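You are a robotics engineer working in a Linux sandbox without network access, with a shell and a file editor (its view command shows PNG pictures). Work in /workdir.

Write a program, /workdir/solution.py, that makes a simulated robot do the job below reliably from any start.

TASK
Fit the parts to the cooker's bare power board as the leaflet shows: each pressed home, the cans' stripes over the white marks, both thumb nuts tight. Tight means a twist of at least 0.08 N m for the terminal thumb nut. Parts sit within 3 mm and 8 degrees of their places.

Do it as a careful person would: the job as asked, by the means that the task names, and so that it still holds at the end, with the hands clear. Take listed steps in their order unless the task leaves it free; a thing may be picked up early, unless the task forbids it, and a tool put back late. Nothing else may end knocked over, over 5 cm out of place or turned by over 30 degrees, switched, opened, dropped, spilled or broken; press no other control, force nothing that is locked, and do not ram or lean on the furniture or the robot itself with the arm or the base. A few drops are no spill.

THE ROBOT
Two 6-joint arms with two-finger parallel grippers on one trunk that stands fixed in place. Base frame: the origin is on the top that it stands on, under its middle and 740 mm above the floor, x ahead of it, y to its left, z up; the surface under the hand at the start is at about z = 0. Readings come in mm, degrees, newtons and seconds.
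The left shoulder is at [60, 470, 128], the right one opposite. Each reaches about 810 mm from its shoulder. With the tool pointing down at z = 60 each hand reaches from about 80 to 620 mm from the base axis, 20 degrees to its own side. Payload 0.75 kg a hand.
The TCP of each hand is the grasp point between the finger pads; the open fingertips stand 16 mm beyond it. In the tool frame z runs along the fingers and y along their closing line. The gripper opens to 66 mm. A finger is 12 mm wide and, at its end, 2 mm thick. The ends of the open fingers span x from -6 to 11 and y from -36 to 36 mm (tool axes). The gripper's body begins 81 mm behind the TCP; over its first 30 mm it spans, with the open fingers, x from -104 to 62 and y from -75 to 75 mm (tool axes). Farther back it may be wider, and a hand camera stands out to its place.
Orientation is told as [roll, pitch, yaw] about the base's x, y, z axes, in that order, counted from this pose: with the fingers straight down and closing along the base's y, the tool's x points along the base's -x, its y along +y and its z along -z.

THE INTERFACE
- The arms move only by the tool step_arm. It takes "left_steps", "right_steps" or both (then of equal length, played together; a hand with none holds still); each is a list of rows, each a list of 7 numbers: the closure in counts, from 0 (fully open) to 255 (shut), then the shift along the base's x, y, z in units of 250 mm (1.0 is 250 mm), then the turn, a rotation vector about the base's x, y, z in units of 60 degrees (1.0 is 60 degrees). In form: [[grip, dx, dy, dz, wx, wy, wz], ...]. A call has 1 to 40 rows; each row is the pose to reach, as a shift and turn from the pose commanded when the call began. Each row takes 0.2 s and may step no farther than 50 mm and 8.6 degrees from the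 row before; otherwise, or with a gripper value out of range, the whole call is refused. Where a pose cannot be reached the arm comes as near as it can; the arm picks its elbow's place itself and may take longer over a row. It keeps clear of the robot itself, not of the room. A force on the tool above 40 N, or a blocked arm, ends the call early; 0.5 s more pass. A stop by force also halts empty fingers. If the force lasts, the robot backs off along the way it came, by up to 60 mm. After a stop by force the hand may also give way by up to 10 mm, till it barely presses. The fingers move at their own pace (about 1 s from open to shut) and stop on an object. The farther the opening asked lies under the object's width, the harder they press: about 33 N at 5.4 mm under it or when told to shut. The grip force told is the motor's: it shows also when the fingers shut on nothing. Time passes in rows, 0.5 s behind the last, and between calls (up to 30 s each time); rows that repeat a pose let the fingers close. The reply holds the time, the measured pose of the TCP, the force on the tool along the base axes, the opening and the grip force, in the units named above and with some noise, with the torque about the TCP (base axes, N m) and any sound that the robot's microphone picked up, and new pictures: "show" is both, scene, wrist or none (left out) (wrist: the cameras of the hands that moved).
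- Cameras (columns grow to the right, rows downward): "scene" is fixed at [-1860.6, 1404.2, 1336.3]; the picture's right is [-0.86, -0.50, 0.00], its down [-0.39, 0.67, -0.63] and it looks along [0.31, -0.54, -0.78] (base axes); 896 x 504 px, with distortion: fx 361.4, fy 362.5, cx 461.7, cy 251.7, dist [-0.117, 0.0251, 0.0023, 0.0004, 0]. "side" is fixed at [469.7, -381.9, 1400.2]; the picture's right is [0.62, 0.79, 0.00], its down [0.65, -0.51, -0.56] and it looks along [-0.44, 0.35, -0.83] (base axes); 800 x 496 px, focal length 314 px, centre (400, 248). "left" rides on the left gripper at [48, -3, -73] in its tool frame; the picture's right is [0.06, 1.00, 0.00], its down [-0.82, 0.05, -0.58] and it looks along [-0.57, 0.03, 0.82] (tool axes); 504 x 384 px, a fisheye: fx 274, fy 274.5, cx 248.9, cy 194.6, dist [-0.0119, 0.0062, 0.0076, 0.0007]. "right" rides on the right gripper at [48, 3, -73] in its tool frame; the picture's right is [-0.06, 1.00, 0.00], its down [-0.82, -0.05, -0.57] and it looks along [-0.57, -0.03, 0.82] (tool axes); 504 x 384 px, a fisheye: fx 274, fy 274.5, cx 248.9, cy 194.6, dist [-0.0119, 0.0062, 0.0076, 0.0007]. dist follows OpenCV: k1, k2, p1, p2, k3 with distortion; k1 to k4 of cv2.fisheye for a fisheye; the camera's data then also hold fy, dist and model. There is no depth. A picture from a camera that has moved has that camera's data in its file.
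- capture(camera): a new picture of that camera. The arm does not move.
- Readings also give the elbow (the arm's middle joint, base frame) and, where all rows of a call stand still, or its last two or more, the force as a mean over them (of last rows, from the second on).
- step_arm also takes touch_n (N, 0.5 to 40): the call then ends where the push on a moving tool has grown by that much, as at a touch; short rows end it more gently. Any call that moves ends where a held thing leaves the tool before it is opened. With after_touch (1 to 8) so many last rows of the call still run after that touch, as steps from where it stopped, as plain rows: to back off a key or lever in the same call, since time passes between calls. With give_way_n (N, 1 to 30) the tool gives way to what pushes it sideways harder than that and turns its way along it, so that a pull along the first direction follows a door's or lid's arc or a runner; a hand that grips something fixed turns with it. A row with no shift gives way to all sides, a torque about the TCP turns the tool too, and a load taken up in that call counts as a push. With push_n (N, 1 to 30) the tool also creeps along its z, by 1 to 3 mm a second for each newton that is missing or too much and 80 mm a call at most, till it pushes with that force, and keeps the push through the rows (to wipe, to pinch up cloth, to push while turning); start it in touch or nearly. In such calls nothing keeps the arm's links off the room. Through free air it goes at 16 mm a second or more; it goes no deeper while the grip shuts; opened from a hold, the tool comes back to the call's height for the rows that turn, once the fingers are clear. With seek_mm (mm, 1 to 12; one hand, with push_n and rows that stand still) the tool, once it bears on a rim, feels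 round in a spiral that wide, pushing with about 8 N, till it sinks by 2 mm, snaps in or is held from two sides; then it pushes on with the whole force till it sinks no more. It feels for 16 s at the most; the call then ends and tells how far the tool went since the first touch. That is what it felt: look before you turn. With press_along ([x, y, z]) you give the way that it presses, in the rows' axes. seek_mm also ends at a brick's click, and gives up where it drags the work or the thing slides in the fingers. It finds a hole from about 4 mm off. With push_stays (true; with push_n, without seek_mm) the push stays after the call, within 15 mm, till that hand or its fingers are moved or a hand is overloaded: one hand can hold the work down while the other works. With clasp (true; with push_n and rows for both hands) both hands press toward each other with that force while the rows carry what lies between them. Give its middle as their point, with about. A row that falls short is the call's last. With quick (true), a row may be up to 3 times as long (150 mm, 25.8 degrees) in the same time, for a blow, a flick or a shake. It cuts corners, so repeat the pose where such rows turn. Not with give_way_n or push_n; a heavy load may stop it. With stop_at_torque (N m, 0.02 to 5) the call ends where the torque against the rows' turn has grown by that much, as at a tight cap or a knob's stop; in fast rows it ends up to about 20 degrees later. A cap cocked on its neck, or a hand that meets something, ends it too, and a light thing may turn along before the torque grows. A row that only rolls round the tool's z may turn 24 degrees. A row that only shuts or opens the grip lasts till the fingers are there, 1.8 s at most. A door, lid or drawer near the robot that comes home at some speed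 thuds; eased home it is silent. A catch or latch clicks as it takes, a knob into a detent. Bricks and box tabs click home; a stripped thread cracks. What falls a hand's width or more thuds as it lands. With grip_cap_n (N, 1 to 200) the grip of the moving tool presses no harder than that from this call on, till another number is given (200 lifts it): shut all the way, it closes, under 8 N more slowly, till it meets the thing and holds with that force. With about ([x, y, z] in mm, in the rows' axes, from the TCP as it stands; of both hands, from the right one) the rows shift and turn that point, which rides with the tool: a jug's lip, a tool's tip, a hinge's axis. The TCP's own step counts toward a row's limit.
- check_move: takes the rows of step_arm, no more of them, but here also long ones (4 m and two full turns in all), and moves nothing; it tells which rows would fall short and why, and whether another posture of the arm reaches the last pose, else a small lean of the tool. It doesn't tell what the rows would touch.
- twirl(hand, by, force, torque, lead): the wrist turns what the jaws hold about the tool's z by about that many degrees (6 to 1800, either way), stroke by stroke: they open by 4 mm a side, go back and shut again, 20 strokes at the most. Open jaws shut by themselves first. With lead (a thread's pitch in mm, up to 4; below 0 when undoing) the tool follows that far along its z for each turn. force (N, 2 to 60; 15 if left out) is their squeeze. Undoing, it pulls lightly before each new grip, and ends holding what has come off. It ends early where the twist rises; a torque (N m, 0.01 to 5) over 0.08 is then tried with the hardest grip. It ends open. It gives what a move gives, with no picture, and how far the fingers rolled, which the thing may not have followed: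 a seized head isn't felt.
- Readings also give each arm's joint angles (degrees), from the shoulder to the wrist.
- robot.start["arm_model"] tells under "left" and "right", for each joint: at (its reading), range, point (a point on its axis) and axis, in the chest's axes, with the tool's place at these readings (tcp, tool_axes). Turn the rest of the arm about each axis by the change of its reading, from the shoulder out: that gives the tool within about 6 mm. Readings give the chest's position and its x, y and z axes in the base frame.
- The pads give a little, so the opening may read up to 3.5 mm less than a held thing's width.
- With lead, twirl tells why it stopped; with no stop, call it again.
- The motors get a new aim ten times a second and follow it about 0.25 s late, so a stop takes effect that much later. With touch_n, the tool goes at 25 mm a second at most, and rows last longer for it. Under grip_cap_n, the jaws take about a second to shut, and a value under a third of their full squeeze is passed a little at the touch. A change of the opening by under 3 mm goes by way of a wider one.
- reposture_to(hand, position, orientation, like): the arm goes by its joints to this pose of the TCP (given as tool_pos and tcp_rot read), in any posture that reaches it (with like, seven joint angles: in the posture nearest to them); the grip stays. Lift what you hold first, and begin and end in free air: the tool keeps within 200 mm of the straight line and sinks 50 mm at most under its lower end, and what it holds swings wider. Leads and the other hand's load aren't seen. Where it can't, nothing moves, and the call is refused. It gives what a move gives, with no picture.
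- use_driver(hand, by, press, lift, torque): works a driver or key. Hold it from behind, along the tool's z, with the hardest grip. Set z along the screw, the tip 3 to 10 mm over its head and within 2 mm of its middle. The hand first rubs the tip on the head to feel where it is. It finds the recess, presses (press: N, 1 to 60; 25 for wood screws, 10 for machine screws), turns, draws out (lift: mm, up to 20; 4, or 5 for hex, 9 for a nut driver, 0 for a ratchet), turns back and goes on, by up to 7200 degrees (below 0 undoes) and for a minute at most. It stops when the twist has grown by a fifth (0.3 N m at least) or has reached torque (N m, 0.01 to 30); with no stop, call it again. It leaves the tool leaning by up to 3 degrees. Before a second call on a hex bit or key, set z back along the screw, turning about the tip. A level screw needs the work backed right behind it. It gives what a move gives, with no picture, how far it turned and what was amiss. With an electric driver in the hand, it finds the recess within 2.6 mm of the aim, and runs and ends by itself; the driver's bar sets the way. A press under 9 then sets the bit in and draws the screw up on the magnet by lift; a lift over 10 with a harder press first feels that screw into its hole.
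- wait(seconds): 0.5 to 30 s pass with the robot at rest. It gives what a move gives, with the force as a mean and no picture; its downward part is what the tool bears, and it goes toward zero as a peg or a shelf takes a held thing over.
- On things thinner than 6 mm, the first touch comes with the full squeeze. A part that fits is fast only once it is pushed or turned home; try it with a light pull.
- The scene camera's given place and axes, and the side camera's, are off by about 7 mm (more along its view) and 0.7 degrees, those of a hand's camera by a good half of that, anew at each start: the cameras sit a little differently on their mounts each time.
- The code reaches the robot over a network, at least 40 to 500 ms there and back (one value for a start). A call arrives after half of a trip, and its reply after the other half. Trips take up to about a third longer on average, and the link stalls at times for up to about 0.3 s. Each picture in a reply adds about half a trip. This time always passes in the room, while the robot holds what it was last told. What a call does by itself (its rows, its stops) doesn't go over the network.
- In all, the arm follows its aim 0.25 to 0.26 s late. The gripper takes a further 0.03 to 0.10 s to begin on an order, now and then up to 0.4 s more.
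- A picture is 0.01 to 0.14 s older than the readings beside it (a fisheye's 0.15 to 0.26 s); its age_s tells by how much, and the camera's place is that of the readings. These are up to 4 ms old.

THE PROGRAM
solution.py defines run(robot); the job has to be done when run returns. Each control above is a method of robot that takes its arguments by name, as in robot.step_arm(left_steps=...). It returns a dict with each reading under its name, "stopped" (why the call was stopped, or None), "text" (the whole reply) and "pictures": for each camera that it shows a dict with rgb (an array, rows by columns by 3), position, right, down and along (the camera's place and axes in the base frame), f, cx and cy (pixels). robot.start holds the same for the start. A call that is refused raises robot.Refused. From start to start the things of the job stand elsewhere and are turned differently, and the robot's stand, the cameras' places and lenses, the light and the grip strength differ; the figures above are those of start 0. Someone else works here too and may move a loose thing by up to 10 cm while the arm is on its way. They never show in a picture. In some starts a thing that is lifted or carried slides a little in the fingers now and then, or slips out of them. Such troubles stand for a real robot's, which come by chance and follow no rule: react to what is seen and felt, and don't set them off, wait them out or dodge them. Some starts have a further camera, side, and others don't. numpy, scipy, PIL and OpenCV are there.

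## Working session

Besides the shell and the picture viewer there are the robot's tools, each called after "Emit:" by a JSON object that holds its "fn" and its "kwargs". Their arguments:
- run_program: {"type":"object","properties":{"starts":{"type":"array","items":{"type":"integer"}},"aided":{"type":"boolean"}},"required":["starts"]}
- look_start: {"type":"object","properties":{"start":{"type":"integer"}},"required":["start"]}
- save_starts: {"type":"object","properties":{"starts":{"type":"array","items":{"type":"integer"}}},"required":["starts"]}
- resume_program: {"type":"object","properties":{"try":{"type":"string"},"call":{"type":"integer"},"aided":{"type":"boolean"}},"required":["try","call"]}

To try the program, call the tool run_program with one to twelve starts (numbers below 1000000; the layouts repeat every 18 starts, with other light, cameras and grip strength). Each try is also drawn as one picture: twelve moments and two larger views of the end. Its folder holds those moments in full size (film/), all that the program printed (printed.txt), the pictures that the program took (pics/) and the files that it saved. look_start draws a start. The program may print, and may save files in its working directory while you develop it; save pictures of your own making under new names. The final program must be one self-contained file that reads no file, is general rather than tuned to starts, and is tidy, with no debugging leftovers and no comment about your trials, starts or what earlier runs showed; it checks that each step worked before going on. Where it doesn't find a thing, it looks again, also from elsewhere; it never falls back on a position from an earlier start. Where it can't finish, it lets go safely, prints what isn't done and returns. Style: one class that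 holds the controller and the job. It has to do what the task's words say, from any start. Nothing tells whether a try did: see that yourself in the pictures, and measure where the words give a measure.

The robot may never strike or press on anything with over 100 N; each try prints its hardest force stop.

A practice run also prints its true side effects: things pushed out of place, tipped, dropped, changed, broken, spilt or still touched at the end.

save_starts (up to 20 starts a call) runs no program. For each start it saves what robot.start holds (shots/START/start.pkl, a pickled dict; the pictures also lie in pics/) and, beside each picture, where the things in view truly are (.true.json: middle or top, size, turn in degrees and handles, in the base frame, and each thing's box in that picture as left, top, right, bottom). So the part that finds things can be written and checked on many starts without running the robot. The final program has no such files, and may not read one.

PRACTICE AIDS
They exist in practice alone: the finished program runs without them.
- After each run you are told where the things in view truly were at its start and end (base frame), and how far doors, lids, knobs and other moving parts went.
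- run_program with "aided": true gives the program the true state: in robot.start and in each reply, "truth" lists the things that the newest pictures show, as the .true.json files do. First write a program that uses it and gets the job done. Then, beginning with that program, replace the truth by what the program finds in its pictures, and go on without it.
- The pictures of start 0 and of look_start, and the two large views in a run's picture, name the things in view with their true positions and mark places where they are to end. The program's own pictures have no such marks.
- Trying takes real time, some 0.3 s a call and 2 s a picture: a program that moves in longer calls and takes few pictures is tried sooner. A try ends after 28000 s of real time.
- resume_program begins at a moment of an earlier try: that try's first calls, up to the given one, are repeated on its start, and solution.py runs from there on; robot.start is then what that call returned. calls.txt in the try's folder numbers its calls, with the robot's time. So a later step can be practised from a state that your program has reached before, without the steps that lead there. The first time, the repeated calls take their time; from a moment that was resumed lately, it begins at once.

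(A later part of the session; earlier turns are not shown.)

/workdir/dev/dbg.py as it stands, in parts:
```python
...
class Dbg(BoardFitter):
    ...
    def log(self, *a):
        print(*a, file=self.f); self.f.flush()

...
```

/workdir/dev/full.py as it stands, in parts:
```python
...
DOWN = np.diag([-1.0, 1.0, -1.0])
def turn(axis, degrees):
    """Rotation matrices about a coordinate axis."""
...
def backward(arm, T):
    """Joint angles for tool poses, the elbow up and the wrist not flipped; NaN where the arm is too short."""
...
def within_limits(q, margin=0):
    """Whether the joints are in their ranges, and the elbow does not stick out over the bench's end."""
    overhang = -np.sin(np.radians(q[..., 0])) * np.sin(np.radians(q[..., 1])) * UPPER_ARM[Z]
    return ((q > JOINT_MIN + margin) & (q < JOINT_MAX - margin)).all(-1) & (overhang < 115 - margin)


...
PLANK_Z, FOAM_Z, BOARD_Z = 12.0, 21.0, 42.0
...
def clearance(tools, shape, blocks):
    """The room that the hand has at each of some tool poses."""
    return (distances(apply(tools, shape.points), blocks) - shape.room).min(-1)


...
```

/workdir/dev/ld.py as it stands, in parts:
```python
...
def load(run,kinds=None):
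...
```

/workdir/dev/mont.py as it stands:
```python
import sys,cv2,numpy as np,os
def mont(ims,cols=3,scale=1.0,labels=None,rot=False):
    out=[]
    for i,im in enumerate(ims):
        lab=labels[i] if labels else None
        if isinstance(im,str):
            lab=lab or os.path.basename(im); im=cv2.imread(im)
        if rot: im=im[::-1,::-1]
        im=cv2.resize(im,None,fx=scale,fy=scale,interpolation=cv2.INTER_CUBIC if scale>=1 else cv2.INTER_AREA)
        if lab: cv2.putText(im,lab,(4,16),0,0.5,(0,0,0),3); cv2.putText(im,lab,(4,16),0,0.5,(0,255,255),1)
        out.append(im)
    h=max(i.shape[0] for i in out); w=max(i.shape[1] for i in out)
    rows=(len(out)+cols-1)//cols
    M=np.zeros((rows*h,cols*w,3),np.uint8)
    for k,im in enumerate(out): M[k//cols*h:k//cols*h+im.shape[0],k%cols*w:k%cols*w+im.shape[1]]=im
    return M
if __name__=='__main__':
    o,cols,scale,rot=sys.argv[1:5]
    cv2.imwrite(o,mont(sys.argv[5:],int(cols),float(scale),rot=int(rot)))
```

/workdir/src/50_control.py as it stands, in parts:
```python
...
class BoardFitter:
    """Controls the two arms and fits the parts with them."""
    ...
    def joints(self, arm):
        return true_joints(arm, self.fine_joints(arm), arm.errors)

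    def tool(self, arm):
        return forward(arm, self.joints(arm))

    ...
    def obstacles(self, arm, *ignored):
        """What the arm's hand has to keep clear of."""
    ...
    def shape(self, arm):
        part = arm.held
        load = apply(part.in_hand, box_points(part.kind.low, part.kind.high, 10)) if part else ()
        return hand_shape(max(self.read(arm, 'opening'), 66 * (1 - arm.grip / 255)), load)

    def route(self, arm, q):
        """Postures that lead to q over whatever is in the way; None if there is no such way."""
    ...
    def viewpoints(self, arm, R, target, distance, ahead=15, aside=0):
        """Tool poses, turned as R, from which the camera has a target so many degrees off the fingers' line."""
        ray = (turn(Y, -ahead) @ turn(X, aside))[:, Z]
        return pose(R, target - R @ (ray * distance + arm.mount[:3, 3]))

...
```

```bash
cd /workdir/dev; cat ../src/55_search.py ../src/70_job.py
```

```text
    # ---- finding parts

    def take_stock(self, views):
        """Learns the cameras' colours from the mat, and where the leaflet and the parts lie."""
        self.plank = self.board
        around = grid((340, 170), 10).reshape(-1, 3)
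        around = apply(self.plank, around[(abs(around[:, :2]) > (320, 155)).any(1)])
        for arm in self.arms:
            seen = np.vstack([sample(np.dstack([view.rgb, view.free]), project(view, around))
                              for view in views if view.arm is arm])
            arm.gain = np.median(seen[seen[:, 3] > 0, :3], 0) / MAT_COLOUR
            arm.palette = palette(arm.gain)
        self.leaflet = find_leaflet(views, self.plank)
        chart, parts = self.chart(views), sorted(self.parts, key=lambda part: SEARCH_ORDER.index(part.kind.name))
        for part in parts:
            part.pose = next(self.candidates(part.kind, chart), None)
        glimpsed = sorted(((part, part.pose) for part in parts if part.pose is not None), key=lambda pair: pair[1][Y, 3])
        missing = [(part, T) for part, T in glimpsed if not self.inspect(part)]
        for part in parts:
            if part.pose is None:
                self.search(part, chart)
        for part, T in missing:
            if part.pose is None:
                self.search_around(part, T)

    def ground(self, points):
        """The points of the bench, plank, foam or board that lie under the given ones."""
        points = points * (1.0, 1.0, 0.0)
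        for b in plank_blocks(self.plank)[:3] + board_blocks(self.board)[:2]:
            points[(abs(apply(b.into, points)) < b.half)[..., :2].all(-1), Z] = b.high[Z]
        return points

    def chart(self, views):
        """Pictures of the bench, with how much each paint stands out at points just above it."""
        points = self.ground(grid((354, 540), 3) + (226, 0, 0)) + np.array([7, 14, 22])[:, None, None, None] * EYE[Z]
        return Record(views=views, points=points, paints=plan_view(views, points, self.scenery()), things={}, searched=set())

    def candidates(self, kind, chart):
        """Rough poses at which a chart seems to show a part that is not accounted for, the likeliest first."""
        for T in self.plank @ centred(kind, EYE, np.reshape(kind.rests, (-1, 3))):
            if all(part.pose is None or norm((part.pose - T)[:3, 3]) > 12 for part in self.parts):
                yield T
        scenery, found = self.scenery(), []
        free = distances(chart.points, scenery).min(0) > 1
        colour = sum(chart.paints[PAINT[name]] for name in kind.paints[:2] if name == kind.paints[0] or name == 'black') * free
        maps = np.array([blur(level, kind.radius / 9) - 0.8 * blur(level, kind.radius / 3) for level in colour]) * free
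        peaks = (maps == ndimage.maximum_filter(maps, 9)) & (maps > max(0.2 * maps.max(), 0.015))
        unclaimed = [spot for spot in chart.things.values() if distances(spot, scenery) > 1] * (kind.name in chart.searched)
        chart.searched.add(kind.name)
        for spot in [*chart.points[peaks][np.argsort(-maps[peaks])[:8]], *unclaimed]:
            patches, fits = [patch_of(view, spot, kind.radius + 22, scenery) for view in best_views(chart.views, spot, 4)], []
            for T in self.starts(kind, patches, spot) if patches else ():
                T = refine(patches, kind, T)
                score, share = likeness(patches, kind, T)
                fits.append(((score - 2 * unrest(kind, T, scenery)) * max(share - 0.2, 0) * (3 if in_foam(T) else 1), T))
            found += sorted(fits, key=lambda fit: fit[0])[-1:]
        self.note('candidates ' + kind.name, found=[(round(m), *middle_of(kind, T)[:2].astype(int).tolist()) for m, T in found if m > 0])
        poses = []
        for merit, T in sorted(found, key=lambda fit: -fit[0]):
            if merit > 0.5 and all(gap(kind, T, other)[0] > 15 for other in poses) and not self.count_at(kind, T):
                poses.append(T)
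                chart.things[tuple(middle_of(kind, T) // 30)] = middle_of(kind, T)
        yield from poses

    def count_at(self, kind, T):
        """How many parts of a kind are taken to be at a pose."""
        return sum(part.kind is kind and part.pose is not None and gap(kind, part.pose, T)[0] < 9 for part in self.parts)

    def starts(self, kind, patches, spot):
        """Poses from which to fit a part near a spot: those that suit the colours, and standing ones."""
        poses = [*rough_poses(patches, kind, spot, 10)[0], centred(kind, self.plank[:3, :3], spot)]
        for z in {0, -kind.low[Z]}:
            standing = pose(self.plank[:3, :3], self.ground(spot + grid((12, 12), 1.5).reshape(-1, 3)) + (0, 0, z))
            poses.append(standing[cover(patches, kind.skins[0], standing).argmax()])
        return poses

    def nearer_arm(self, point):
        return self.arms[int(point[Y] < 0)]

    def look_at(self, part, views, arm=None, **sides):
        """Adds close views of a part to a list, and gives the patches of them all."""
        spot = middle_of(part.kind, part.pose)
        views += self.close_views(arm or self.nearer_arm(spot), spot, part.kind.radius, part, **sides)
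        return [patch_of(view, middle_of(part.kind, part.pose), part.kind.radius + 22, self.scenery(part)) for view in views]

    def inspect(self, part):
        """Finds a part's exact pose from close by.  Tells whether the part is there; if not, its pose is forgotten."""
        kind, views = part.kind, []
        for azimuths, slant in (((-60, 180, 60), 30), ((120, 180, -120), 55)):
            patches, scenery = self.look_at(part, views, azimuths=azimuths, slant=slant), self.scenery(part)
            if len(patches) < 2:
                score = share = 0
                continue
            upright = kind.faint and part.pose[Z, 3] > 16 and part.pose[Z, Z] > 0.95
            T = refine(patches, kind, part.pose, UPRIGHT if upright else doubt_of(2, 2))
            (score, share), (moved, turned) = likeness(patches, kind, T), gap(kind, T, part.pose)
            if part.share and share > 0.9 * part.share and moved < 2.5 and turned < 6:
                self.note('again', part, T, views, part.pose, score=score, share=share)
                part.pose = T
                return True
            if upright:
                T, lead = shifted_pose(patches, kind, part.pose, grid((9, 9), 3), UPRIGHT), np.inf
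            else:
                starts = [part.pose, *self.starts(kind, patches, middle_of(kind, part.pose))]
                T, _, lead = best_pose(patches, kind, starts, lambda T: unrest(kind, T, scenery))
            score, share = likeness(patches, kind, T)
            plain = in_foam(T) and not (kind.round and kind.pins)
            part.pose, part.share, part.sure = T, None, plain and kind.either_way or lead > (2 if plain else 4)
            self.note('inspect', part, T, views, score=score, share=share, lead=lead)
            if share < STILL_THERE or share > RECOGNISED + 0.05 and (part.sure or in_foam(T) and kind.either_way):
                break
        found = share > RECOGNISED - 0.1 * (score > 150) and score > (4 if kind.faint else 13) and self.count_at(kind, part.pose) == 1
        part.pose, part.share = (part.pose, share) if found else (None, None)
        return found

    def search(self, part, chart):
        """Inspects the spots at which a chart seems to show a part.  Tells whether it is at one."""
        for part.pose in islice(self.candidates(part.kind, chart), 3):
            if self.inspect(part):
                return True
        return False

    def search_around(self, part, T):
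        spot = self.ground(T[None, :3, 3])[0]
        self.park(self.nearer_arm(spot))
        return self.search(part, self.chart(self.close_views(self.nearer_arm(spot), spot, 70, slant=20)))

    def find(self, part):
        """Looks for a part where it was last seen, then around there, then all over the bench."""
        last = part.pose
        if last is not None and (self.inspect(part) or self.search_around(part, last)):
            return
        for variant in (1, 2):
            if self.search(part, self.chart([view for arm in self.arms for view in self.survey_views(arm, variant)])):
                return
        raise RuntimeError(f'the {part.kind.name} was not found')

    def note(self, *facts, **figures):
        pass

    # ---- the job

    def bring(self, part):
        """Picks a part up, passes it on as often as needed and puts it in."""
        if not part.holder:
            part.stuck |= self.wedged(part)
            grasps = grasps_of(part.kind)
            chain = self.plan(part, [(arm, cheapest(grasps, self.pick_costs(arm, part, grasps), 400)) for arm in self.arms])
            self.note('chain', part, chain=chain)
            if (not chain or part.failures and self.cramped(part, chain.grasps[0])) and self.nudge(part):
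                return
            if not chain:
                raise RuntimeError(f'no grasp reaches the {part.kind.name}')
            self.pick(chain.arms[0], part, chain.grasps[0])
        for _ in range(16):
            chain = self.plan(part, [(part.holder, self.hold_of(part))])
            self.note('chain', part, chain=chain)
            if chain and len(chain.arms) > 1:
                self.hand_over(part, chain.grasps[1])
            elif part.slid or not part.sure:
                self.show(part)
            elif not chain:
                break
            elif self.insert(part):
                return
        self.set_down(part.holder)

    def in_place(self, part):
        """Whether a part stands the right way round in its place, pressed home or not."""
        kind, offs = part.kind, inverse(self.places(part)) @ part.pose
        turned = tilt_of(-offs[0]) if kind.round and kind.either_way else norm(spin_vector(offs[:, :3, :3])).min()
        self.note('misfit', part, beside=norm(offs[0, :2, 3]), above=offs[0, Z, 3], turned=turned)
        return norm(offs[0, :2, 3]) < 3 and -3 < offs[0, Z, 3] < kind.entry - 0.5 and turned < 45

    def sits_right(self, part):
        """Looks whether a part that has snapped in, or is screwed tight, sits the right way round at its place."""
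        kind, places, views = part.kind, self.places(part), []
        place = part.pose = places[gap(kind, places, part.pose)[1].argmin()]
        for azimuths in ((-90, 90), (-135, 135)):
            patches = self.look_at(part, views, azimuths=azimuths)
            if not patches:
                raise RuntimeError(f'there is no view of the {kind.name}')
            T = refine(patches, kind, place, doubt_of(1.5, (2, 2, 2 + 4 * kind.striped)))
            # A round part that has only one pin in its hole stands a little to one side.
            askew = kind.round and kind.pins and abs((middle_of(kind, T) - place[:3, 3]) @ place[:3, Y]) > 0.6 + 0.15 * part.refits
            if not askew:
                break
        (score, share), (moved, turned) = likeness(patches, kind, T), gap(kind, T, place)
        backwards = not kind.either_way and likeness(patches, kind, T @ pose(turn(Z, 180)))[0] > score
        self.note('sits', part, T, views, part.pose, score=score, share=share, flipped=likeness(patches, kind, T @ pose(turn(Z, 180)))[0])
        if share > STILL_THERE and moved < 3 and not backwards and (askew or turned < 8):
            part.pressed, part.refits = True, part.refits + bool(askew)
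            return not askew
        seen = self.inspect(part)
        if seen and not self.in_place(part):
            return False
        part.pose = place
        return seen or 'pop' not in self.sounds

    def advance(self, part):
        """Takes the next step with a part."""
        if part.fast:
            part.fast = part.fitted = self.sits_right(part)
            return
        if not part.holder:
            self.find(part)
        if part.holder or part.pressed or not self.in_place(part):
            self.bring(part)
        elif part.kind.name == 'nut':
            self.tighten(part)
        else:
            self.press_home(part)

    def secure(self, part):
        """Presses on a fitted part and on those around it, until all that has popped out meanwhile has snapped in again."""
        latched = [other for other in self.parts if other.fitted and other.kind.name != 'nut']
        bare = [a for i, a in enumerate(latched) if all(norm((a.place - b.place)[:2, 3]) > 5 for b in latched[i + 1:])]
        for other in sorted(bare, key=lambda other: norm((other.place - part.place)[:2, 3]))[:4] * 2:
            if self.sounds.count('snap') - self.sounds.count('pop') >= (part.kind.name != 'nut'):
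                break
            self.press_home(other)

    def fit(self, part):
        """Fits one part, trying again after setbacks.  Tells whether it sits right."""
        self.sounds = ''
        for _ in range(16):
            step = self.secure if part.fitted else self.advance
            if not self.attempt(step, part):
                self.attempt(self.back_off)
            elif step == self.secure:
                break
        return part.fitted

    def attempt(self, step, *arguments):
        """Takes a step.  Tells whether it went through without a setback."""
        try:
            step(*arguments)
        except (RuntimeError, self.robot.Refused) as setback:
            print(f'Setback: {setback}.')
            self.note('TROUBLE', why=str(setback))
            return False
        return True

    def back_off(self):
        """Draws the hands back from whatever they are close to, and takes them out of the way."""
        for arm in self.arms:
            shape, blocks, tool = self.shape(arm), self.obstacles(arm), self.tool(arm)
            tools = np.array([tool, tool @ shift(z=-35), shift(z=35) @ tool])
            best = np.minimum(clearance(tools, shape, blocks), 12).argmax()
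            if best:
                self.slide(arm, tools[best], pace=10)
        for arm in sorted(self.arms, key=lambda arm: bool(arm.held)):
            self.park(arm)

    def prepare(self):
        for arm in self.arms:
            self.resync(arm)
        for arm in self.arms:
            self.calibrate(arm)
        self.ink = learn_ink(self.sightings)
        self.take_stock([view for arm in self.arms[::-1] for view in self.survey_views(arm)])

    def finish(self, arm):
        """Lays down what the arm still holds and takes it out of the way."""
        if arm.held:
            self.set_down(arm)
        self.park(arm)

    def run(self):
        if self.attempt(self.prepare):
            for part in self.parts:
                if not self.fit(part):
                    break
        for arm in self.arms:
            self.attempt(self.finish, arm)
        missing = [part.kind.name for part in self.parts if not part.fitted]
        print(f'Not fitted: {", ".join(missing)}.' if missing else 'All parts are fitted.')


def run(robot):
    BoardFitter(robot).run()
```

```bash
cd /workdir/dev; cat ld.py; cat mock.py; cat > t1.py <<'E'
from ld import *
import glob
for d in ('028_start82','028_start84'):
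    f=open('/workdir/runs/'+d+'/log.pkl','rb'); st=pickle.load(f)[2]
    F=BoardFitter(Record(start=st))
    while 1:
        try: k,t,x=pickle.load(f)
        except EOFError: break
        if k=='call': F.reply=x[2]
    arm=F.arms[0]
    print(F.joints(arm), within_limits(F.joints(arm),-8), LIMITS if 'LIMITS' in globals() else '')
    tools=F.viewpoints(arm, turn(X, -arm.side * np.arange(10, 50, 10)) @ DOWN, np.array([260,0,BOARD_Z]), 220)
    q=backward(arm,tools); print(q, within_limits(q), clearance(tools,F.shape(arm),F.obstacles(arm)), clearance(F.tool(arm)[None],F.shape(arm),F.obstacles(arm)))
    print(F.route(arm,q[0]))
E
timeout 100 python3 t1.py
```

```text
import os; os.environ['OPENBLAS_NUM_THREADS']='1'
import sys; sys.path.insert(0,'/workdir/dev')
from full import *
import pickle,time,glob
from mont import mont
np.set_printoptions(suppress=True,linewidth=200,precision=2)
def load(run,kinds=None):
    f=open(glob.glob(f'/workdir/runs/{run}/log.pkl')[0],'rb'); out=[]
    while 1:
        try: k,t,x=pickle.load(f)
        except Exception: break
        if kinds and k not in kinds: continue
        if k=='view':
            x=Record(**x); x.tag=t; x.free=np.unpackbits(x.free).reshape(384,504)
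        out.append((k,t,x))
    return out
def views(run,tag=None): return [x for k,t,x in load(run,['view']) if tag is None or t.startswith(tag)]
def bgr(v): return np.ascontiguousarray(v.rgb[...,::-1])
ARM={h:Record(name=h,side=s,shoulder=np.array([60,470.*s,128]),sense=np.array([-s,1,1,-s,1,-s])) for h,s in(('left',1),('right',-1))}
def rn(s): return os.path.basename(sorted(glob.glob(f'/workdir/runs/01[023]_start{s}'))[0])
def data(s):
    L=load(rn(s),['view','cal','truth']); cal=[x for k,t,x in L if k=='cal'][0]; T=[x for k,t,x in L if k=='truth'][0]; V=[x for k,t,x in L if k=='view']
    for v in V:
        v.arm.errors=cal.errors[v.arm.name]; v.mount=camera_mount(v.arm,v.arm.errors); v.pose=forward(v.arm,true_joints(v.arm,v.q,v.arm.errors))@v.mount
    return cal,T,V
def crop(v,c,half,res=.5):
    z=unit(c-v.pose[:3,3]); x=unit(np.cross(v.pose[:3,1],z)); y=np.cross(z,x)
    return sample(bgr(v),project(v,apply(pose(np.c_[x,y,z],c),grid((half,half),res))))
def groups(V):
    G={}
    for v in V:
        if v.tag.startswith('part'): G.setdefault(v.tag,[]).append(v)
    return [(t.split(':')[1],np.array(eval(t.split(':')[2]),float),vs) for t,vs in G.items()]
# offline smoke test: kinematic robot, crude renderer
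import os,sys; os.environ['OPENBLAS_NUM_THREADS']='1'
exec(compile(open('/workdir/dev/full.py').read(),'/workdir/dev/full.py','exec')); exec(compile(open('/workdir/dev/dbg.py').read(),'/workdir/dev/dbg.py','exec'))
st,SC=pickle.load(open('/workdir/dev/scenes.pkl','rb'))
FRICTION=FRICTION*0; COMPLIANCE=COMPLIANCE*0.01
class Mock:
    class Refused(Exception): pass
    def __init__(s,n):
        s.start=dict(st); s.F=BoardFitter(s); s.sc=SC[n]; s.F.board=s.F.plank=s.sc.board; s.t=0
        s.A={a.name:a for a in s.F.arms}
        for a in s.F.arms: a.aim=s.F.read_joints(a); a.op=66.; a.h=None
        for p,T in zip(s.F.parts,s.sc.poses): p.pose=T
    def q(s,a): return a.aim+DROOP*weight_torques(a,a.aim+DROOP*weight_torques(a,a.aim))
    def pic(s,a):
        v=Record(lens=a.lens,pose=forward(a,s.q(a))@a.mount); px=np.stack(np.meshgrid(np.arange(0,504,4)+1.5,np.arange(0,384,4)+1.5),-1); im=np.zeros((96,126,3),np.uint8)+np.uint8(MAT_COLOUR)
        for z,c in ((12,'wood'),(21,'foam'),(42,'board')): im[abs(s.F.ground(on_level(v,px,z))[...,2]-z)<1.5]=PAINTS[c][0]
        im=cv2.resize(im,(504,384)); tri=[]; C=[c[0] for c in PAINTS.values()]
        for p in s.F.parts:
            for k,so in enumerate(p.kind.solids):
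                P=apply(p.pose,so.hull.points)[so.hull.simplices]; N=so.hull.equations[:,:3]@p.pose[:3,:3].T; d=P.mean(1)-v.pose[:3,3]; ok=((N*d).sum(1)<0)&(unit(d)@v.pose[:3,2]>.5)&(norm(d)<260)
                tri+=[(-r,np.int32(u*16),(np.array(C[so.paint])*(.75+.3*n@(.3,.5,.8))).tolist()) for r,u,n in zip(norm(d[ok]),project(v,P[ok]),N[ok])]
        for _,u,c in sorted(tri,key=lambda t:t[0]): cv2.fillConvexPoly(im,u,c,8,4)
        return dict(rgb=im)
    def reply(s,shown=(),heard=None):
        o=dict(stopped=None,text='',clock=s.t,pictures={a.name:s.pic(a) for a in shown},heard=heard)
        for h,a in s.A.items():
            q=s.q(a); T=forward(a,q); o.update({h+'_tool_pos':T[:3,3],h+'_tcp_rot':Rotation.from_matrix(T[:3,:3]@DOWN).as_euler('xyz',degrees=True),h+'_joint angles':np.insert(q,2,0),h+'_opening':a.op,h+'_wrist_force':[0,0,0],h+'_ft_torque':[0,0,0],h+'_grip_force':0})
        return o
    def carry(s,a):
        if a.h: a.h.pose=forward(a,s.q(a))@a.rel
    def reposture_to(s,hand,position,orientation,like): s.A[hand].aim=np.delete(like,2); s.carry(s.A[hand]); return s.reply()
    def twirl(s,hand,**k):
        a=s.A[hand]; p=min(s.F.parts,key=lambda p:norm(p.pose[:3,3]-forward(a,s.q(a))[:3,3])); p.pose=s.F.board@p.place; a.h=None; a.op=24
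        o=s.reply(); o['text']='twirl: the twist rose to 0.15 N m'; return o
    def step_arm(s,show='none',**k):
        h='left' if 'left_steps' in k else 'right'; a=s.A[h]; rows=np.array(k[h+'_steps']); T=forward(a,a.aim); r=rows[-1]; s.t+=.2*len(rows)+.8; heard=None
        d=np.diff(np.vstack([np.zeros(7),rows]),axis=0); K=3 if k.get('quick') else 1; assert norm(d[:,1:4]).max()<.2*K and norm(d[:,4:]).max()*60<8.6*K and len(rows)<=40
        a.aim=backward(a,pose(spin(r[4:]*60)@T[:3,:3],T[:3,3]+r[1:4]*250)); assert np.isfinite(a.aim).all(); s.carry(a); op=66*(1-r[0]/255); T=forward(a,s.q(a))
        if op>1: a.h=None; a.op=op
        elif not a.h:
            p=min(s.F.parts,key=lambda p:norm(apply(p.pose,p.kind.points)-apply(T,[PAD])).min()); a.rel=inverse(T)@p.pose; P=apply(a.rel,p.kind.points[p.kind.points[:,2]>-.1]); w=np.ptp(P[:,1])
            if P[:,2].min()<16 and norm(P-PAD).min()<20 and w<a.op+2: a.h=p; a.op=min(p.kind.grips,key=lambda g:abs(g.width-w+1)).width-1.2
            else: a.op=0
        if a.h:
            o=inverse(s.F.board@a.h.place)@a.h.pose
            if norm(o[:2,3])<3 and o[2,3]<0.3: heard='snap'
        o=s.reply([a]*(show=='wrist'),heard)
        if 'stop_at_torque' in k and a.h:
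            a.h.pose=s.F.board@a.h.place; a.h.turns=a.h.__dict__.get('turns',0)+1; a.rel=inverse(T)@a.h.pose
            if a.h.turns>2: o['stopped']='the torque grew'
        return o
if __name__=='__main__':
  for n in eval(sys.argv[1]):
    os.makedirs(f'/workdir/runs/m_start{n}',exist_ok=True); os.chdir(f'/workdir/runs/m_start{n}'); M=Mock(n); F=Dbg(M); F.board=F.plank=M.sc.board; F.leaflet=M.sc.leaflet
    for a in F.arms: a.gain=np.ones(3); a.palette=palette(a.gain); F.resync(a); 
    for a in F.arms: F.park(a)
    F.anchor=lambda *a:np.eye(4)
    for p,T in zip(F.parts,M.sc.poses): p.pose=T
    if len(sys.argv)>3:
        def true(kind,T): return min((p.pose for p in M.F.parts if p.kind is kind),key=lambda P:norm(P[:3,3]-T[:3,3])).copy()
        refine=lambda P,kind,T,*a,**k: true(kind,T); best_pose=lambda P,kind,S,*a: (true(kind,S[0]),50,50); likeness=lambda *a:(50,.7); patch_of=lambda *a,**k:Record(axes=EYE); F.starts=lambda *a:[]; Mock.pic=lambda s,a:dict(rgb=np.zeros((384,504,3),np.uint8)); F.dump=lambda *a:0
    for i in eval(sys.argv[2]): F.fit(F.parts[i])
[ 55.89  46.63  18.13   0.07 117.32  55.8 ] False 
[[ 64.91  18.4   75.1    4.33  77.46  64.31]
 [ 61.45   8.84  91.83  10.67  62.01  57.87]
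 [ 57.32   1.66 106.17  21.22  48.25  46.45]
 [ 52.57  -2.89 118.72  39.9   37.51  26.06]] [ True  True  True  True] [26.  26.  26.  22.5] [15.44]
None
[ 63.97  47.52  17.     0.06 117.56  63.89] False 
[[ 64.91  18.4   75.1    4.33  77.46  64.31]
 [ 61.45   8.84  91.83  10.67  62.01  57.87]
 [ 57.32   1.66 106.17  21.22  48.25  46.45]
 [ 52.57  -2.89 118.72  39.9   37.51  26.06]] [ True  True  True  True] [26.  26.  26.  22.5] [26.]
None
```

```bash
cd /workdir/dev; grep -v "^  #\|^  view" ../runs/028_start81/log.txt | cut -c1-260; tail -8 ../runs/028_start81/log.txt | cut -c1-500; cat ../runs/028_start81/printed.txt | tail -30
```

```text
n1 #45 candidates blue box  found=[(149, 126, 176)]
n2 #45 candidates yellow box  found=[(86, 458, -296), (36, -128, -315), (29, -136, 82), (3, -118, -131), (14, -120, -243), (30, -119, -315)]
n3 #45 candidates choke  found=[(91, 277, -366), (7, 481, -17), (0, 463, -157), (22, -127, 63), (17, -131, -175), (16, -128, 225)]
n4 #45 candidates heat sink  found=[(167, 462, 214), (33, -125, 318), (50, -124, 149), (56, -116, -76), (30, -126, 274), (19, -118, -264), (8, -127, 74)]
n5 #45 candidates brown can  found=[(67, 464, -158), (21, -88, -334), (22, -113, 65), (13, -117, -178), (26, -117, 64), (38, -128, -60), (33, -131, 335), (18, -117, 219)]
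n6 #45 candidates black box  found=[(83, 483, -14), (3, -115, -43), (1, -140, -79), (5, -113, 68), (8, -126, -340)]
n7 #45 candidates transformer  found=[(7, 177, 246), (8, -126, -44), (2, -135, 348), (8, -128, 41), (1, -139, 325), (11, -127, 64)]
n8 #45 candidates blue can  found=[(49, 198, 118), (35, 193, 79), (9, -125, 225), (7, -131, 137)]
n9 #45 candidates blue can  found=[(35, 193, 79), (9, -125, 225), (7, -131, 137), (8, -128, 115), (1, -115, -301), (5, -119, -260), (1, -112, -143), (8, -122, -169), (10, -127, 225), (8, -118, -82), (5, -125, 138), (2, -145, 327), (4, -122, 276), (7, -116, -25
n10 #45 candidates nut  found=[(92, 334, -253), (1, 424, 130), (18, -116, 88), (15, -114, -322), (12, -138, -306), (10, -139, -179), (9, -112, -130), (11, -115, -240)]
n11 #45 candidates nut  found=[(1, 424, 130), (18, -116, 88), (15, -114, -322), (12, -138, -306), (10, -139, -179), (9, -112, -130), (11, -115, -240), (18, -111, -239), (11, -117, -321), (16, -114, -322), (16, -115, -238), (13, -112, -128), (14, -150, -178), (
n12 #45 candidates buzzer  found=[(12, 275, 272), (13, -107, 57), (20, -107, 103), (7, -99, 83), (12, -130, 186), (17, -138, -335), (13, -130, 139), (7, -117, -346)]
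n13 #49 inspect choke at[277.9 -367.2 6.8] up[-1.0 -0.0 -0.0] TRUE[2.6 -1.3 0.0] tilt 92 score=241.11 share=0.69 lead=133.66
n14 #52 inspect yellow box at[458.2 -297.3 13.8] up[-0.3 0.9 -0.3] TRUE[3.1 -1.2 -0.6] tilt 106 score=280.97 share=0.71 lead=23.39
n15 #55 inspect nut at[334.4 -254.2 26.6] up[0.0 0.0 1.0] TRUE[3.6 -0.8 0.4] tilt 0 score=88.73 share=0.72 lead=16.62
n16 #58 inspect transistor at[224.8 -249.7 32.4] up[0.0 -0.0 1.0] TRUE[3.2 -0.3 0.1] tilt 0 score=58.79 share=0.64 lead=2.71
n17 #61 inspect rectifier at[334.6 -189.1 31.6] up[0.0 -0.0 1.0] TRUE[3.3 -0.9 0.9] tilt 0 score=98.73 share=0.62 lead=5.47
n18 #64 inspect brown can at[464.4 -160.1 7.8] up[1.0 0.3 -0.0] TRUE[4.1 -1.3 0.2] tilt 90 score=159.06 share=0.64 lead=7.67
n19 #67 inspect clip at[190.3 -84.9 25.3] up[-0.0 0.0 1.0] TRUE[3.7 -0.1 0.7] tilt 0 score=27.32 share=0.54 lead=inf
n20 #70 inspect clip at[189.8 -35.0 25.5] up[-0.0 -0.0 1.0] TRUE[4.2 -0.0 0.5] tilt 0 score=26.69 share=0.55 lead=inf
n21 #73 inspect black box at[483.2 -15.8 7.5] up[0.0 1.0 0.0] TRUE[4.2 -1.7 1.6] tilt 90 score=276.43 share=0.54 lead=25.20
n22 #77 inspect fuse at[188.2 35.0 25.0] up[-0.0 0.0 1.0] TRUE[4.8 -0.0 -0.0] tilt 15 score=19.70 share=0.70 lead=inf
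n23 #80 inspect blue can at[193.8 79.3 17.8] up[-0.3 0.9 -0.0] TRUE[6.2 0.2 0.1] tilt 90 score=118.39 share=0.74 lead=29.26
n24 #82 inspect nut at[-119.1 82.1 8.8] up[0.5 0.8 0.3] score=0.81 share=0.39 lead=2.80
n25 #86 inspect nut at[-146.2 109.3 11.6] up[0.9 0.0 -0.4] score=23.37 share=0.37 lead=2.09
! #87 l look_at/close_views/travel left hand out of reach, approached as far as the arm can: row 5 (row 5: the arm would meet the robot's body; short by 19.0 mm and 6.0 degrees)
n26 #91 inspect buzzer at[-112.0 91.7 9.7] up[0.6 0.5 -0.6] score=16.30 share=0.50 lead=0.24
n27 #94 inspect buzzer at[-125.2 85.3 10.9] up[-0.7 -0.5 0.5] TRUE[409.1 184.5 12.0] tilt 0 score=-4.52 share=0.35 lead=0.41
n28 #97 inspect blue can at[199.0 118.4 19.3] up[-0.1 1.0 -0.2] TRUE[5.7 0.2 0.1] tilt 98 score=117.46 share=0.73 lead=19.62
n29 #100 inspect blue box at[126.9 176.8 6.9] up[0.0 -1.0 -0.0] TRUE[6.1 0.5 -0.0] tilt 90 score=341.42 share=0.68 lead=27.37
n30 #103 inspect heat sink at[463.4 215.6 16.9] up[0.0 0.3 0.9] TRUE[6.4 -2.7 -0.6] tilt 19 score=607.50 share=0.79 lead=168.55
n31 #106 inspect varistor at[276.4 226.0 27.9] up[0.0 -0.0 1.0] TRUE[6.6 -1.0 2.6] tilt 0 score=46.98 share=0.65 lead=5.93
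n32 #106 candidates transformer  found=[(7, 177, 246), (8, -126, -44), (2, -135, 348), (8, -128, 41), (1, -139, 325), (11, -127, 64), (6, -137, -303), (6, -111, -345), (12, -129, 63), (5, -108, -254), (6, -104, -137), (5, -133, -193), (4, -115, 208), (1, -123,
n33 #108 inspect transformer at[-126.6 60.3 11.1] up[0.7 -0.4 -0.6] score=-5.32 share=0.35 lead=4.21
n34 #112 inspect transformer at[-126.3 64.7 13.4] up[-0.5 -0.7 -0.5] TRUE[308.7 178.3 8.9] tilt 0 score=-32.69 share=0.31 lead=0.97
n35 #117 inspect transformer at[-145.8 -329.2 9.6] up[-0.4 0.0 -0.9] TRUE[328.8 576.5 11.1] tilt 0 score=2.70 share=0.35 lead=2.04
n36 #121 inspect transformer at[-140.6 -311.6 -12.0] up[-0.4 0.4 -0.8] TRUE[322.4 559.2 33.2] tilt 0 score=5.93 share=0.34 lead=6.58
n37 #124 inspect transformer at[-127.9 -340.4 -10.5] up[0.2 -0.5 -0.8] TRUE[309.9 584.8 31.5] tilt 0 score=7.64 share=0.33 lead=7.25
! #126 r look_at/close_views/travel right hand out of reach, approached as far as the arm can: row 2 (row 2: the arm would meet the robot's body; short by 23.0 mm and 4.0 degrees)
n38 #129 inspect transformer at[-136.5 -328.8 16.0] up[0.6 0.1 0.8] TRUE[319.2 576.8 10.9] tilt 0 score=-13.01 share=0.32 lead=3.65
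n39 #129 candidates nut  found=[(1, 424, 130), (15, -114, -322), (17, -122, 83), (12, -138, -306), (10, -139, -179), (9, -112, -130), (11, -115, -240), (18, -111, -239), (7, -141, -315), (17, -102, -317), (26, -125, 83), (16, -115, -238), (11, -116, -132), (14
n40 #132 inspect nut at[-126.2 86.6 8.4] up[-1.0 -0.2 0.2] score=0.03 share=0.41 lead=3.78
n41 #135 inspect nut at[-144.0 94.3 9.2] up[-0.7 0.5 -0.5] TRUE[389.0 126.7 17.8] tilt 0 score=16.40 share=0.34 lead=1.01
n42 #139 inspect nut at[-133.5 -187.0 5.8] up[0.4 -0.1 0.9] TRUE[378.5 408.0 21.2] tilt 0 score=13.82 share=0.39 lead=9.81
n43 #143 inspect nut at[-134.5 -185.7 6.9] up[0.4 -0.1 0.9] TRUE[379.5 406.7 20.1] tilt 0 score=14.98 share=0.44 lead=1.02
n44 #146 inspect nut at[-119.6 -228.0 7.3] up[-0.2 1.0 -0.1] TRUE[364.6 449.0 19.7] tilt 0 score=14.41 share=0.35 lead=4.54
n45 #149 inspect nut at[-120.4 -230.3 9.0] up[-0.6 -0.1 0.8] TRUE[365.4 451.3 18.0] tilt 0 score=16.86 share=0.38 lead=3.34
n46 #149 candidates buzzer  found=[(11, 275, 272), (15, -106, 81), (11, -107, 105), (12, -130, 186), (17, -138, -335), (13, -130, 139), (15, -107, 57), (7, -117, -346), (3, -149, -305), (8, -105, -329), (9, -127, 97), (9, -112, -254), (3, -127, -146), (7, -159
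n47 #153 inspect buzzer at[-119.5 35.5 10.2] up[-0.4 0.2 0.9] score=12.23 share=0.47 lead=0.26
n48 #156 inspect buzzer at[-124.5 26.2 11.8] up[-0.3 -0.4 0.9] score=-7.51 share=0.31 lead=0.13
n49 #159 inspect buzzer at[-133.6 195.8 6.4] up[-0.7 0.5 0.5] score=9.50 share=0.44 lead=2.64
n50 #162 inspect buzzer at[-133.8 196.9 6.6] up[-0.9 0.4 0.3] TRUE[415.6 71.7 15.3] tilt 0 score=-1.33 share=0.36 lead=4.87
n51 #166 inspect buzzer at[-149.7 -325.2 10.9] up[0.3 -0.1 0.9] TRUE[430.7 596.7 13.4] tilt 0 score=14.27 share=0.42 lead=0.05
n52 #169 inspect buzzer at[-146.3 -313.7 6.5] up[0.7 -0.6 0.3] TRUE[429.4 582.5 15.6] tilt 0 score=11.04 share=0.40 lead=0.63
n53 #172 candidates transformer  found=[(1, -120, -1), (1, -119, 14), (1, -118, 33), (1, -118, 85)]
! #174 l look_at/close_views/travel left hand out of reach, approached as far as the arm can: row 4 (row 4: the arm would meet the robot's body; short by 18.0 mm and 15.0 degrees)
n54 #177 inspect transformer at[-136.9 37.4 10.0] up[-0.1 0.2 -1.0] score=2.85 share=0.33 lead=5.19
n55 #180 inspect transformer at[-149.4 16.9 15.5] up[-0.0 -0.4 0.9] score=-12.52 share=0.31 lead=14.47
! #182 l look_at/close_views/travel left hand out of reach, approached as far as the arm can: row 4 (row 4: the arm would meet the robot's body; short by 16.0 mm and 12.0 degrees)
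n56 #185 inspect transformer at[-129.8 4.5 8.3] up[0.2 0.7 -0.6] score=-11.36 share=0.34 lead=7.32
! #187 l look_at/close_views/travel left hand out of reach, approached as far as the arm can: row 3 (row 3: the arm would meet the robot's body; short by 46.0 mm and 5.0 degrees)
n57 #190 inspect transformer at[-140.2 6.2 8.5] up[0.0 -0.1 -1.0] score=-12.97 share=0.32 lead=7.74
n58 #193 inspect transformer at[-133.0 6.2 11.7] up[0.2 0.6 -0.8] score=9.33 share=0.36 lead=0.29
! #196 l look_at/close_views/travel left hand out of reach, approached as far as the arm can: row 3 (row 3: the arm would meet the robot's body; short by 38.0 mm and 5.0 degrees)
n59 #199 inspect transformer at[-133.4 5.7 10.6] up[0.3 0.4 -0.9] score=-9.28 share=0.31 lead=1.66
n60 #202 candidates nut  found=[(0, -119, -38), (2, -118, 0), (0, -115, -51), (1, -120, 171)]
n61 #205 inspect nut at[-118.5 -0.6 5.3] up[-0.0 0.4 -0.9] TRUE[456.5 -254.4 21.7] tilt 0 score=11.45 share=0.37 lead=4.67
n62 #205 inspect nut at[-119.4 -3.3 6.4] up[-0.6 -0.7 0.3] TRUE[457.4 -251.7 20.6] tilt 0 score=12.30 share=0.42 lead=4.43
n63 #208 inspect nut at[-125.9 179.8 9.6] up[-0.8 0.6 -0.0] TRUE[463.9 -434.8 17.4] tilt 0 score=16.14 share=0.36 lead=10.74
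n64 #211 inspect nut at[-126.5 179.3 10.6] up[-0.8 0.6 -0.2] TRUE[464.5 -434.3 16.4] tilt 0 score=13.67 share=0.31 lead=1.02
! #213 l search_around/close_views/travel left hand out of reach, approached as far as the arm can: row 22 (row 22: the arm would meet the robot's body; short by 41.0 mm and 5.0 degrees)
! #216 l search_around/close_views/travel left hand out of reach, approached as far as the arm can: row 1 (row 1: the arm would meet the robot's body; short by 27.0 mm and 9.0 degrees)
n64 #211 inspect nut at[-126.5 179.3 10.6] up[-0.8 0.6 -0.2] TRUE[464.5 -434.3 16.4] tilt 0 score=13.67 share=0.31 lead=1.02
  #212 830s l park/park/travel [342.3, 418.5, 206.4] [-1.4, -2.1, 46.7] F [-1.5, -0.7, -5.5] op 66.0 0.0 quick=True 
  #213 836s l search_around/close_views/travel [-116.8, 89.0, 293.6] [-1.7, -2.1, -53.9] F [4.0, 5.8, -0.3] op 66.0 0.1 quick=True left hand out of reach, approached as far as the arm can: row 22 (row 22: the arm would meet the robot's body; short by 41.0 mm and 5.0 degrees)
! #213 l search_around/close_views/travel left hand out of reach, approached as far as the arm can: row 22 (row 22: the arm would meet the robot's body; short by 41.0 mm and 5.0 degrees)
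  #214 837s l travel/relax/resync [-116.6, 89.3, 293.6] [-1.6, -2.1, -53.9] F [-1.4, -0.6, 0.4] op 66.0 0.1  
  #215 838s r travel/relax/resync [338.0, -420.1, 210.0] [0.0, -0.9, 23.6] F [-1.1, 0.0, -1.8] op 66.0 0.0  
  #216 839s l search_around/close_views/travel [-118.1, 86.3, 281.5] [-1.6, -2.2, -56.7] F [-6.7, -11.9, 7.9] op 66.0 0.0 quick=True left hand out of reach, approached as far as the arm can: row 1 (row 1: the arm would meet the robot's body; short by 27.0 mm and 9.0 degrees)
! #216 l search_around/close_views/travel left hand out of reach, approached as far as the arm can: row 1 (row 1: the arm would meet the robot's body; short by 27.0 mm and 9.0 degrees)
    if self.travel(arm, q[cost.argmin()], show='wrist'):
       ~~~~~~~~~~~^^^^^^^^^^^^^^^^^^^^^^^^^^^^^^^^^^^^^
  File "solution.py", line 1277, in travel
    return path is not None and self.move(arm, np.repeat(path, 2, 0)[:-1], pace=55, swing=13, quick=True, **options)
                                ~~~~~~~~~^^^^^^^^^^^^^^^^^^^^^^^^^^^^^^^^^^^^^^^^^^^^^^^^^^^^^^^^^^^^^^^^^^^^^^^^^^^
  File "solution.py", line 1201, in move
    return self.play(arm, aims + [aims[-1], aims[-1], self.rest_aim(arm, path[-1])] * rest, **options)
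           ~~~~~~~~~^^^^^^^^^^^^^^^^^^^^^^^^^^^^^^^^^^^^^^^^^^^^^^^^^^^^^^^^^^^^^^^^^^^^^^^^^^^^^^^^^^
  File "solution.py", line 1183, in play
    self.relax(each)
    ~~~~~~~~~~^^^^^^
  File "solution.py", line 1190, in relax
    self.resync(arm, self.rest_aim(arm, self.joints(arm)))
    ~~~~~~~~~~~^^^^^^^^^^^^^^^^^^^^^^^^^^^^^^^^^^^^^^^^^^^
  File "solution.py", line 1161, in resync
    return self.call('reposture_to', hand=arm.name, position=T[:3, 3].tolist(), orientation=angles.tolist(),
           ~~~~~~~~~^^^^^^^^^^^^^^^^^^^^^^^^^^^^^^^^^^^^^^^^^^^^^^^^^^^^^^^^^^^^^^^^^^^^^^^^^^^^^^^^^^^^^^^^
                     like=np.insert(arm.aim, 2, 0).tolist())
                     ^^^^^^^^^^^^^^^^^^^^^^^^^^^^^^^^^^^^^^^
  File "solution.py", line 2228, in call
    o = super().call(control, **k); self.n += 1
  File "solution.py", line 1149, in call
    self.reply = getattr(self.robot, control)(**arguments)
                 ~~~~~~~~~~~~~~~~~~~~~~~~~~~~^^^^^^^^^^^^^
           ~~~~~~~~~~~~^^
Refused: it found no way there; nothing moved
```

```bash
cd /workdir/dev; cat nv.py | head -60; ls ../runs/028_start81/pics | head -5;  ls ../runs/028_start81/film; ls ../shots
```

```text
import os,sys; os.environ['OPENBLAS_NUM_THREADS']='1'
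exec(compile(open('/workdir/dev/full.py').read(),'/workdir/dev/full.py','exec')); exec(compile(open('/workdir/dev/dbg.py').read(),'/workdir/dev/dbg.py','exec'))
import glob
RAW=False
class Run:
    def __init__(s,name):
        a,b=name.split(':'); s.dir=glob.glob(f'/workdir/runs/{int(a):03d}*_start{b}')[0]; f=open(s.dir+'/log.pkl','rb'); s.N={}; s.V={}; s.C=[None]; s.f=f; s.name=name
        while 1:
            at=f.tell()
            try: k,t,x=pickle.load(f)
            except Exception: break
            if k=='start': s.F=BoardFitter(Record(start=x))
            if k=='prep': s.F.__dict__.update(x)
            if k=='survey': s.survey=x
            if k=='note': s.N[x.nn]=x
            if k=='view': s.V[x['id']]=at
            if k=='call': s.C.append(x)
    def view(s,i):
        s.f.seek(s.V[i]); v=Record(**pickle.load(s.f)[2]); v.free=np.unpackbits(v.free).reshape(384,504); v.arm=s.F.arms[v.arm=='right']; return v
    def at(s,nn):
        n=s.N[nn]; Dbg.restore(s.F,n.state); s.F.reply=n.state['reply']; return n,s.F.parts[n.part],[s.view(i) for i in n.views]
def tile(v,kind,Ts,size=220,reach=None,label=''):
    c=middle_of(kind,Ts[0]); r=reach or kind.radius*1.15+7; eye=v.pose[:3,3]; z=unit(c-eye); x=unit(np.cross(v.pose[:3,1],z)); A=np.c_[x,np.cross(z,x),z]; res=2*r/(size-1)
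    im=sample(np.ascontiguousarray(v.rgb[...,::-1]),project(v,apply(pose(A,c),grid((r,r),res)))); im=np.uint8(255*(im/255.)**.75)
    for T,col in zip(Ts,((0,0,255),(255,255,0),(0,255,0))):
        if T is None or RAW: continue
        P=(apply(T,kind.outline.points[strokes_seen(Record(eye=eye),kind,T)])-eye)@A
        for u in (P[:,:2]/P[:,2:]*norm(c-eye)+r)/res: cv2.circle(im,np.int32(u*16).tolist(),10,col,-1,16,4)
    cv2.putText(im,label,(2,12),0,.4,(255,255,255),1); return im
def sheet(ims,cols,name='/tmp/o.png'):
    ims=list(ims); ims+=[ims[0]*0]*(-len(ims)%cols); cv2.imwrite(name,np.vstack([np.hstack(ims[i:i+cols]) for i in range(0,len(ims),cols)]))
if __name__=='__main__':
    ims=[]; reach=None; size=220
    for a in sys.argv[1:]:
        if ':' in a: R=Run(a)
        elif a[0]=='r' and a!='raw': reach=float(a[1:]) or None
        elif a=='raw': RAW=True
        elif a=='fit': RAW=False
        elif a[0]=='s': size=int(a[1:])
        else:
            a,_,k=a.partition('.'); n,p,V=R.at(int(a)); ims+=[tile(v,p.kind,[n.T],size,reach=reach,label=f'{R.name} n{a} {n.what}') for i,v in enumerate(V) if not k or str(i) in k]
    sheet(ims,min(len(ims),1320//size))
000_left.json
000_left.png
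000_right.json
000_right.png
000_scene.json
00_0s.png
01_29s.png
02_70s.png
03_97s.png
04_124s.png
05_185s.png
06_266s.png
07_339s.png
08_423s.png
09_528s.png
10_731s.png
11_839s.png
0
1
10
11
12
13
14
15
16
17
18
19
2
3
4
5
6
7
8
9
```

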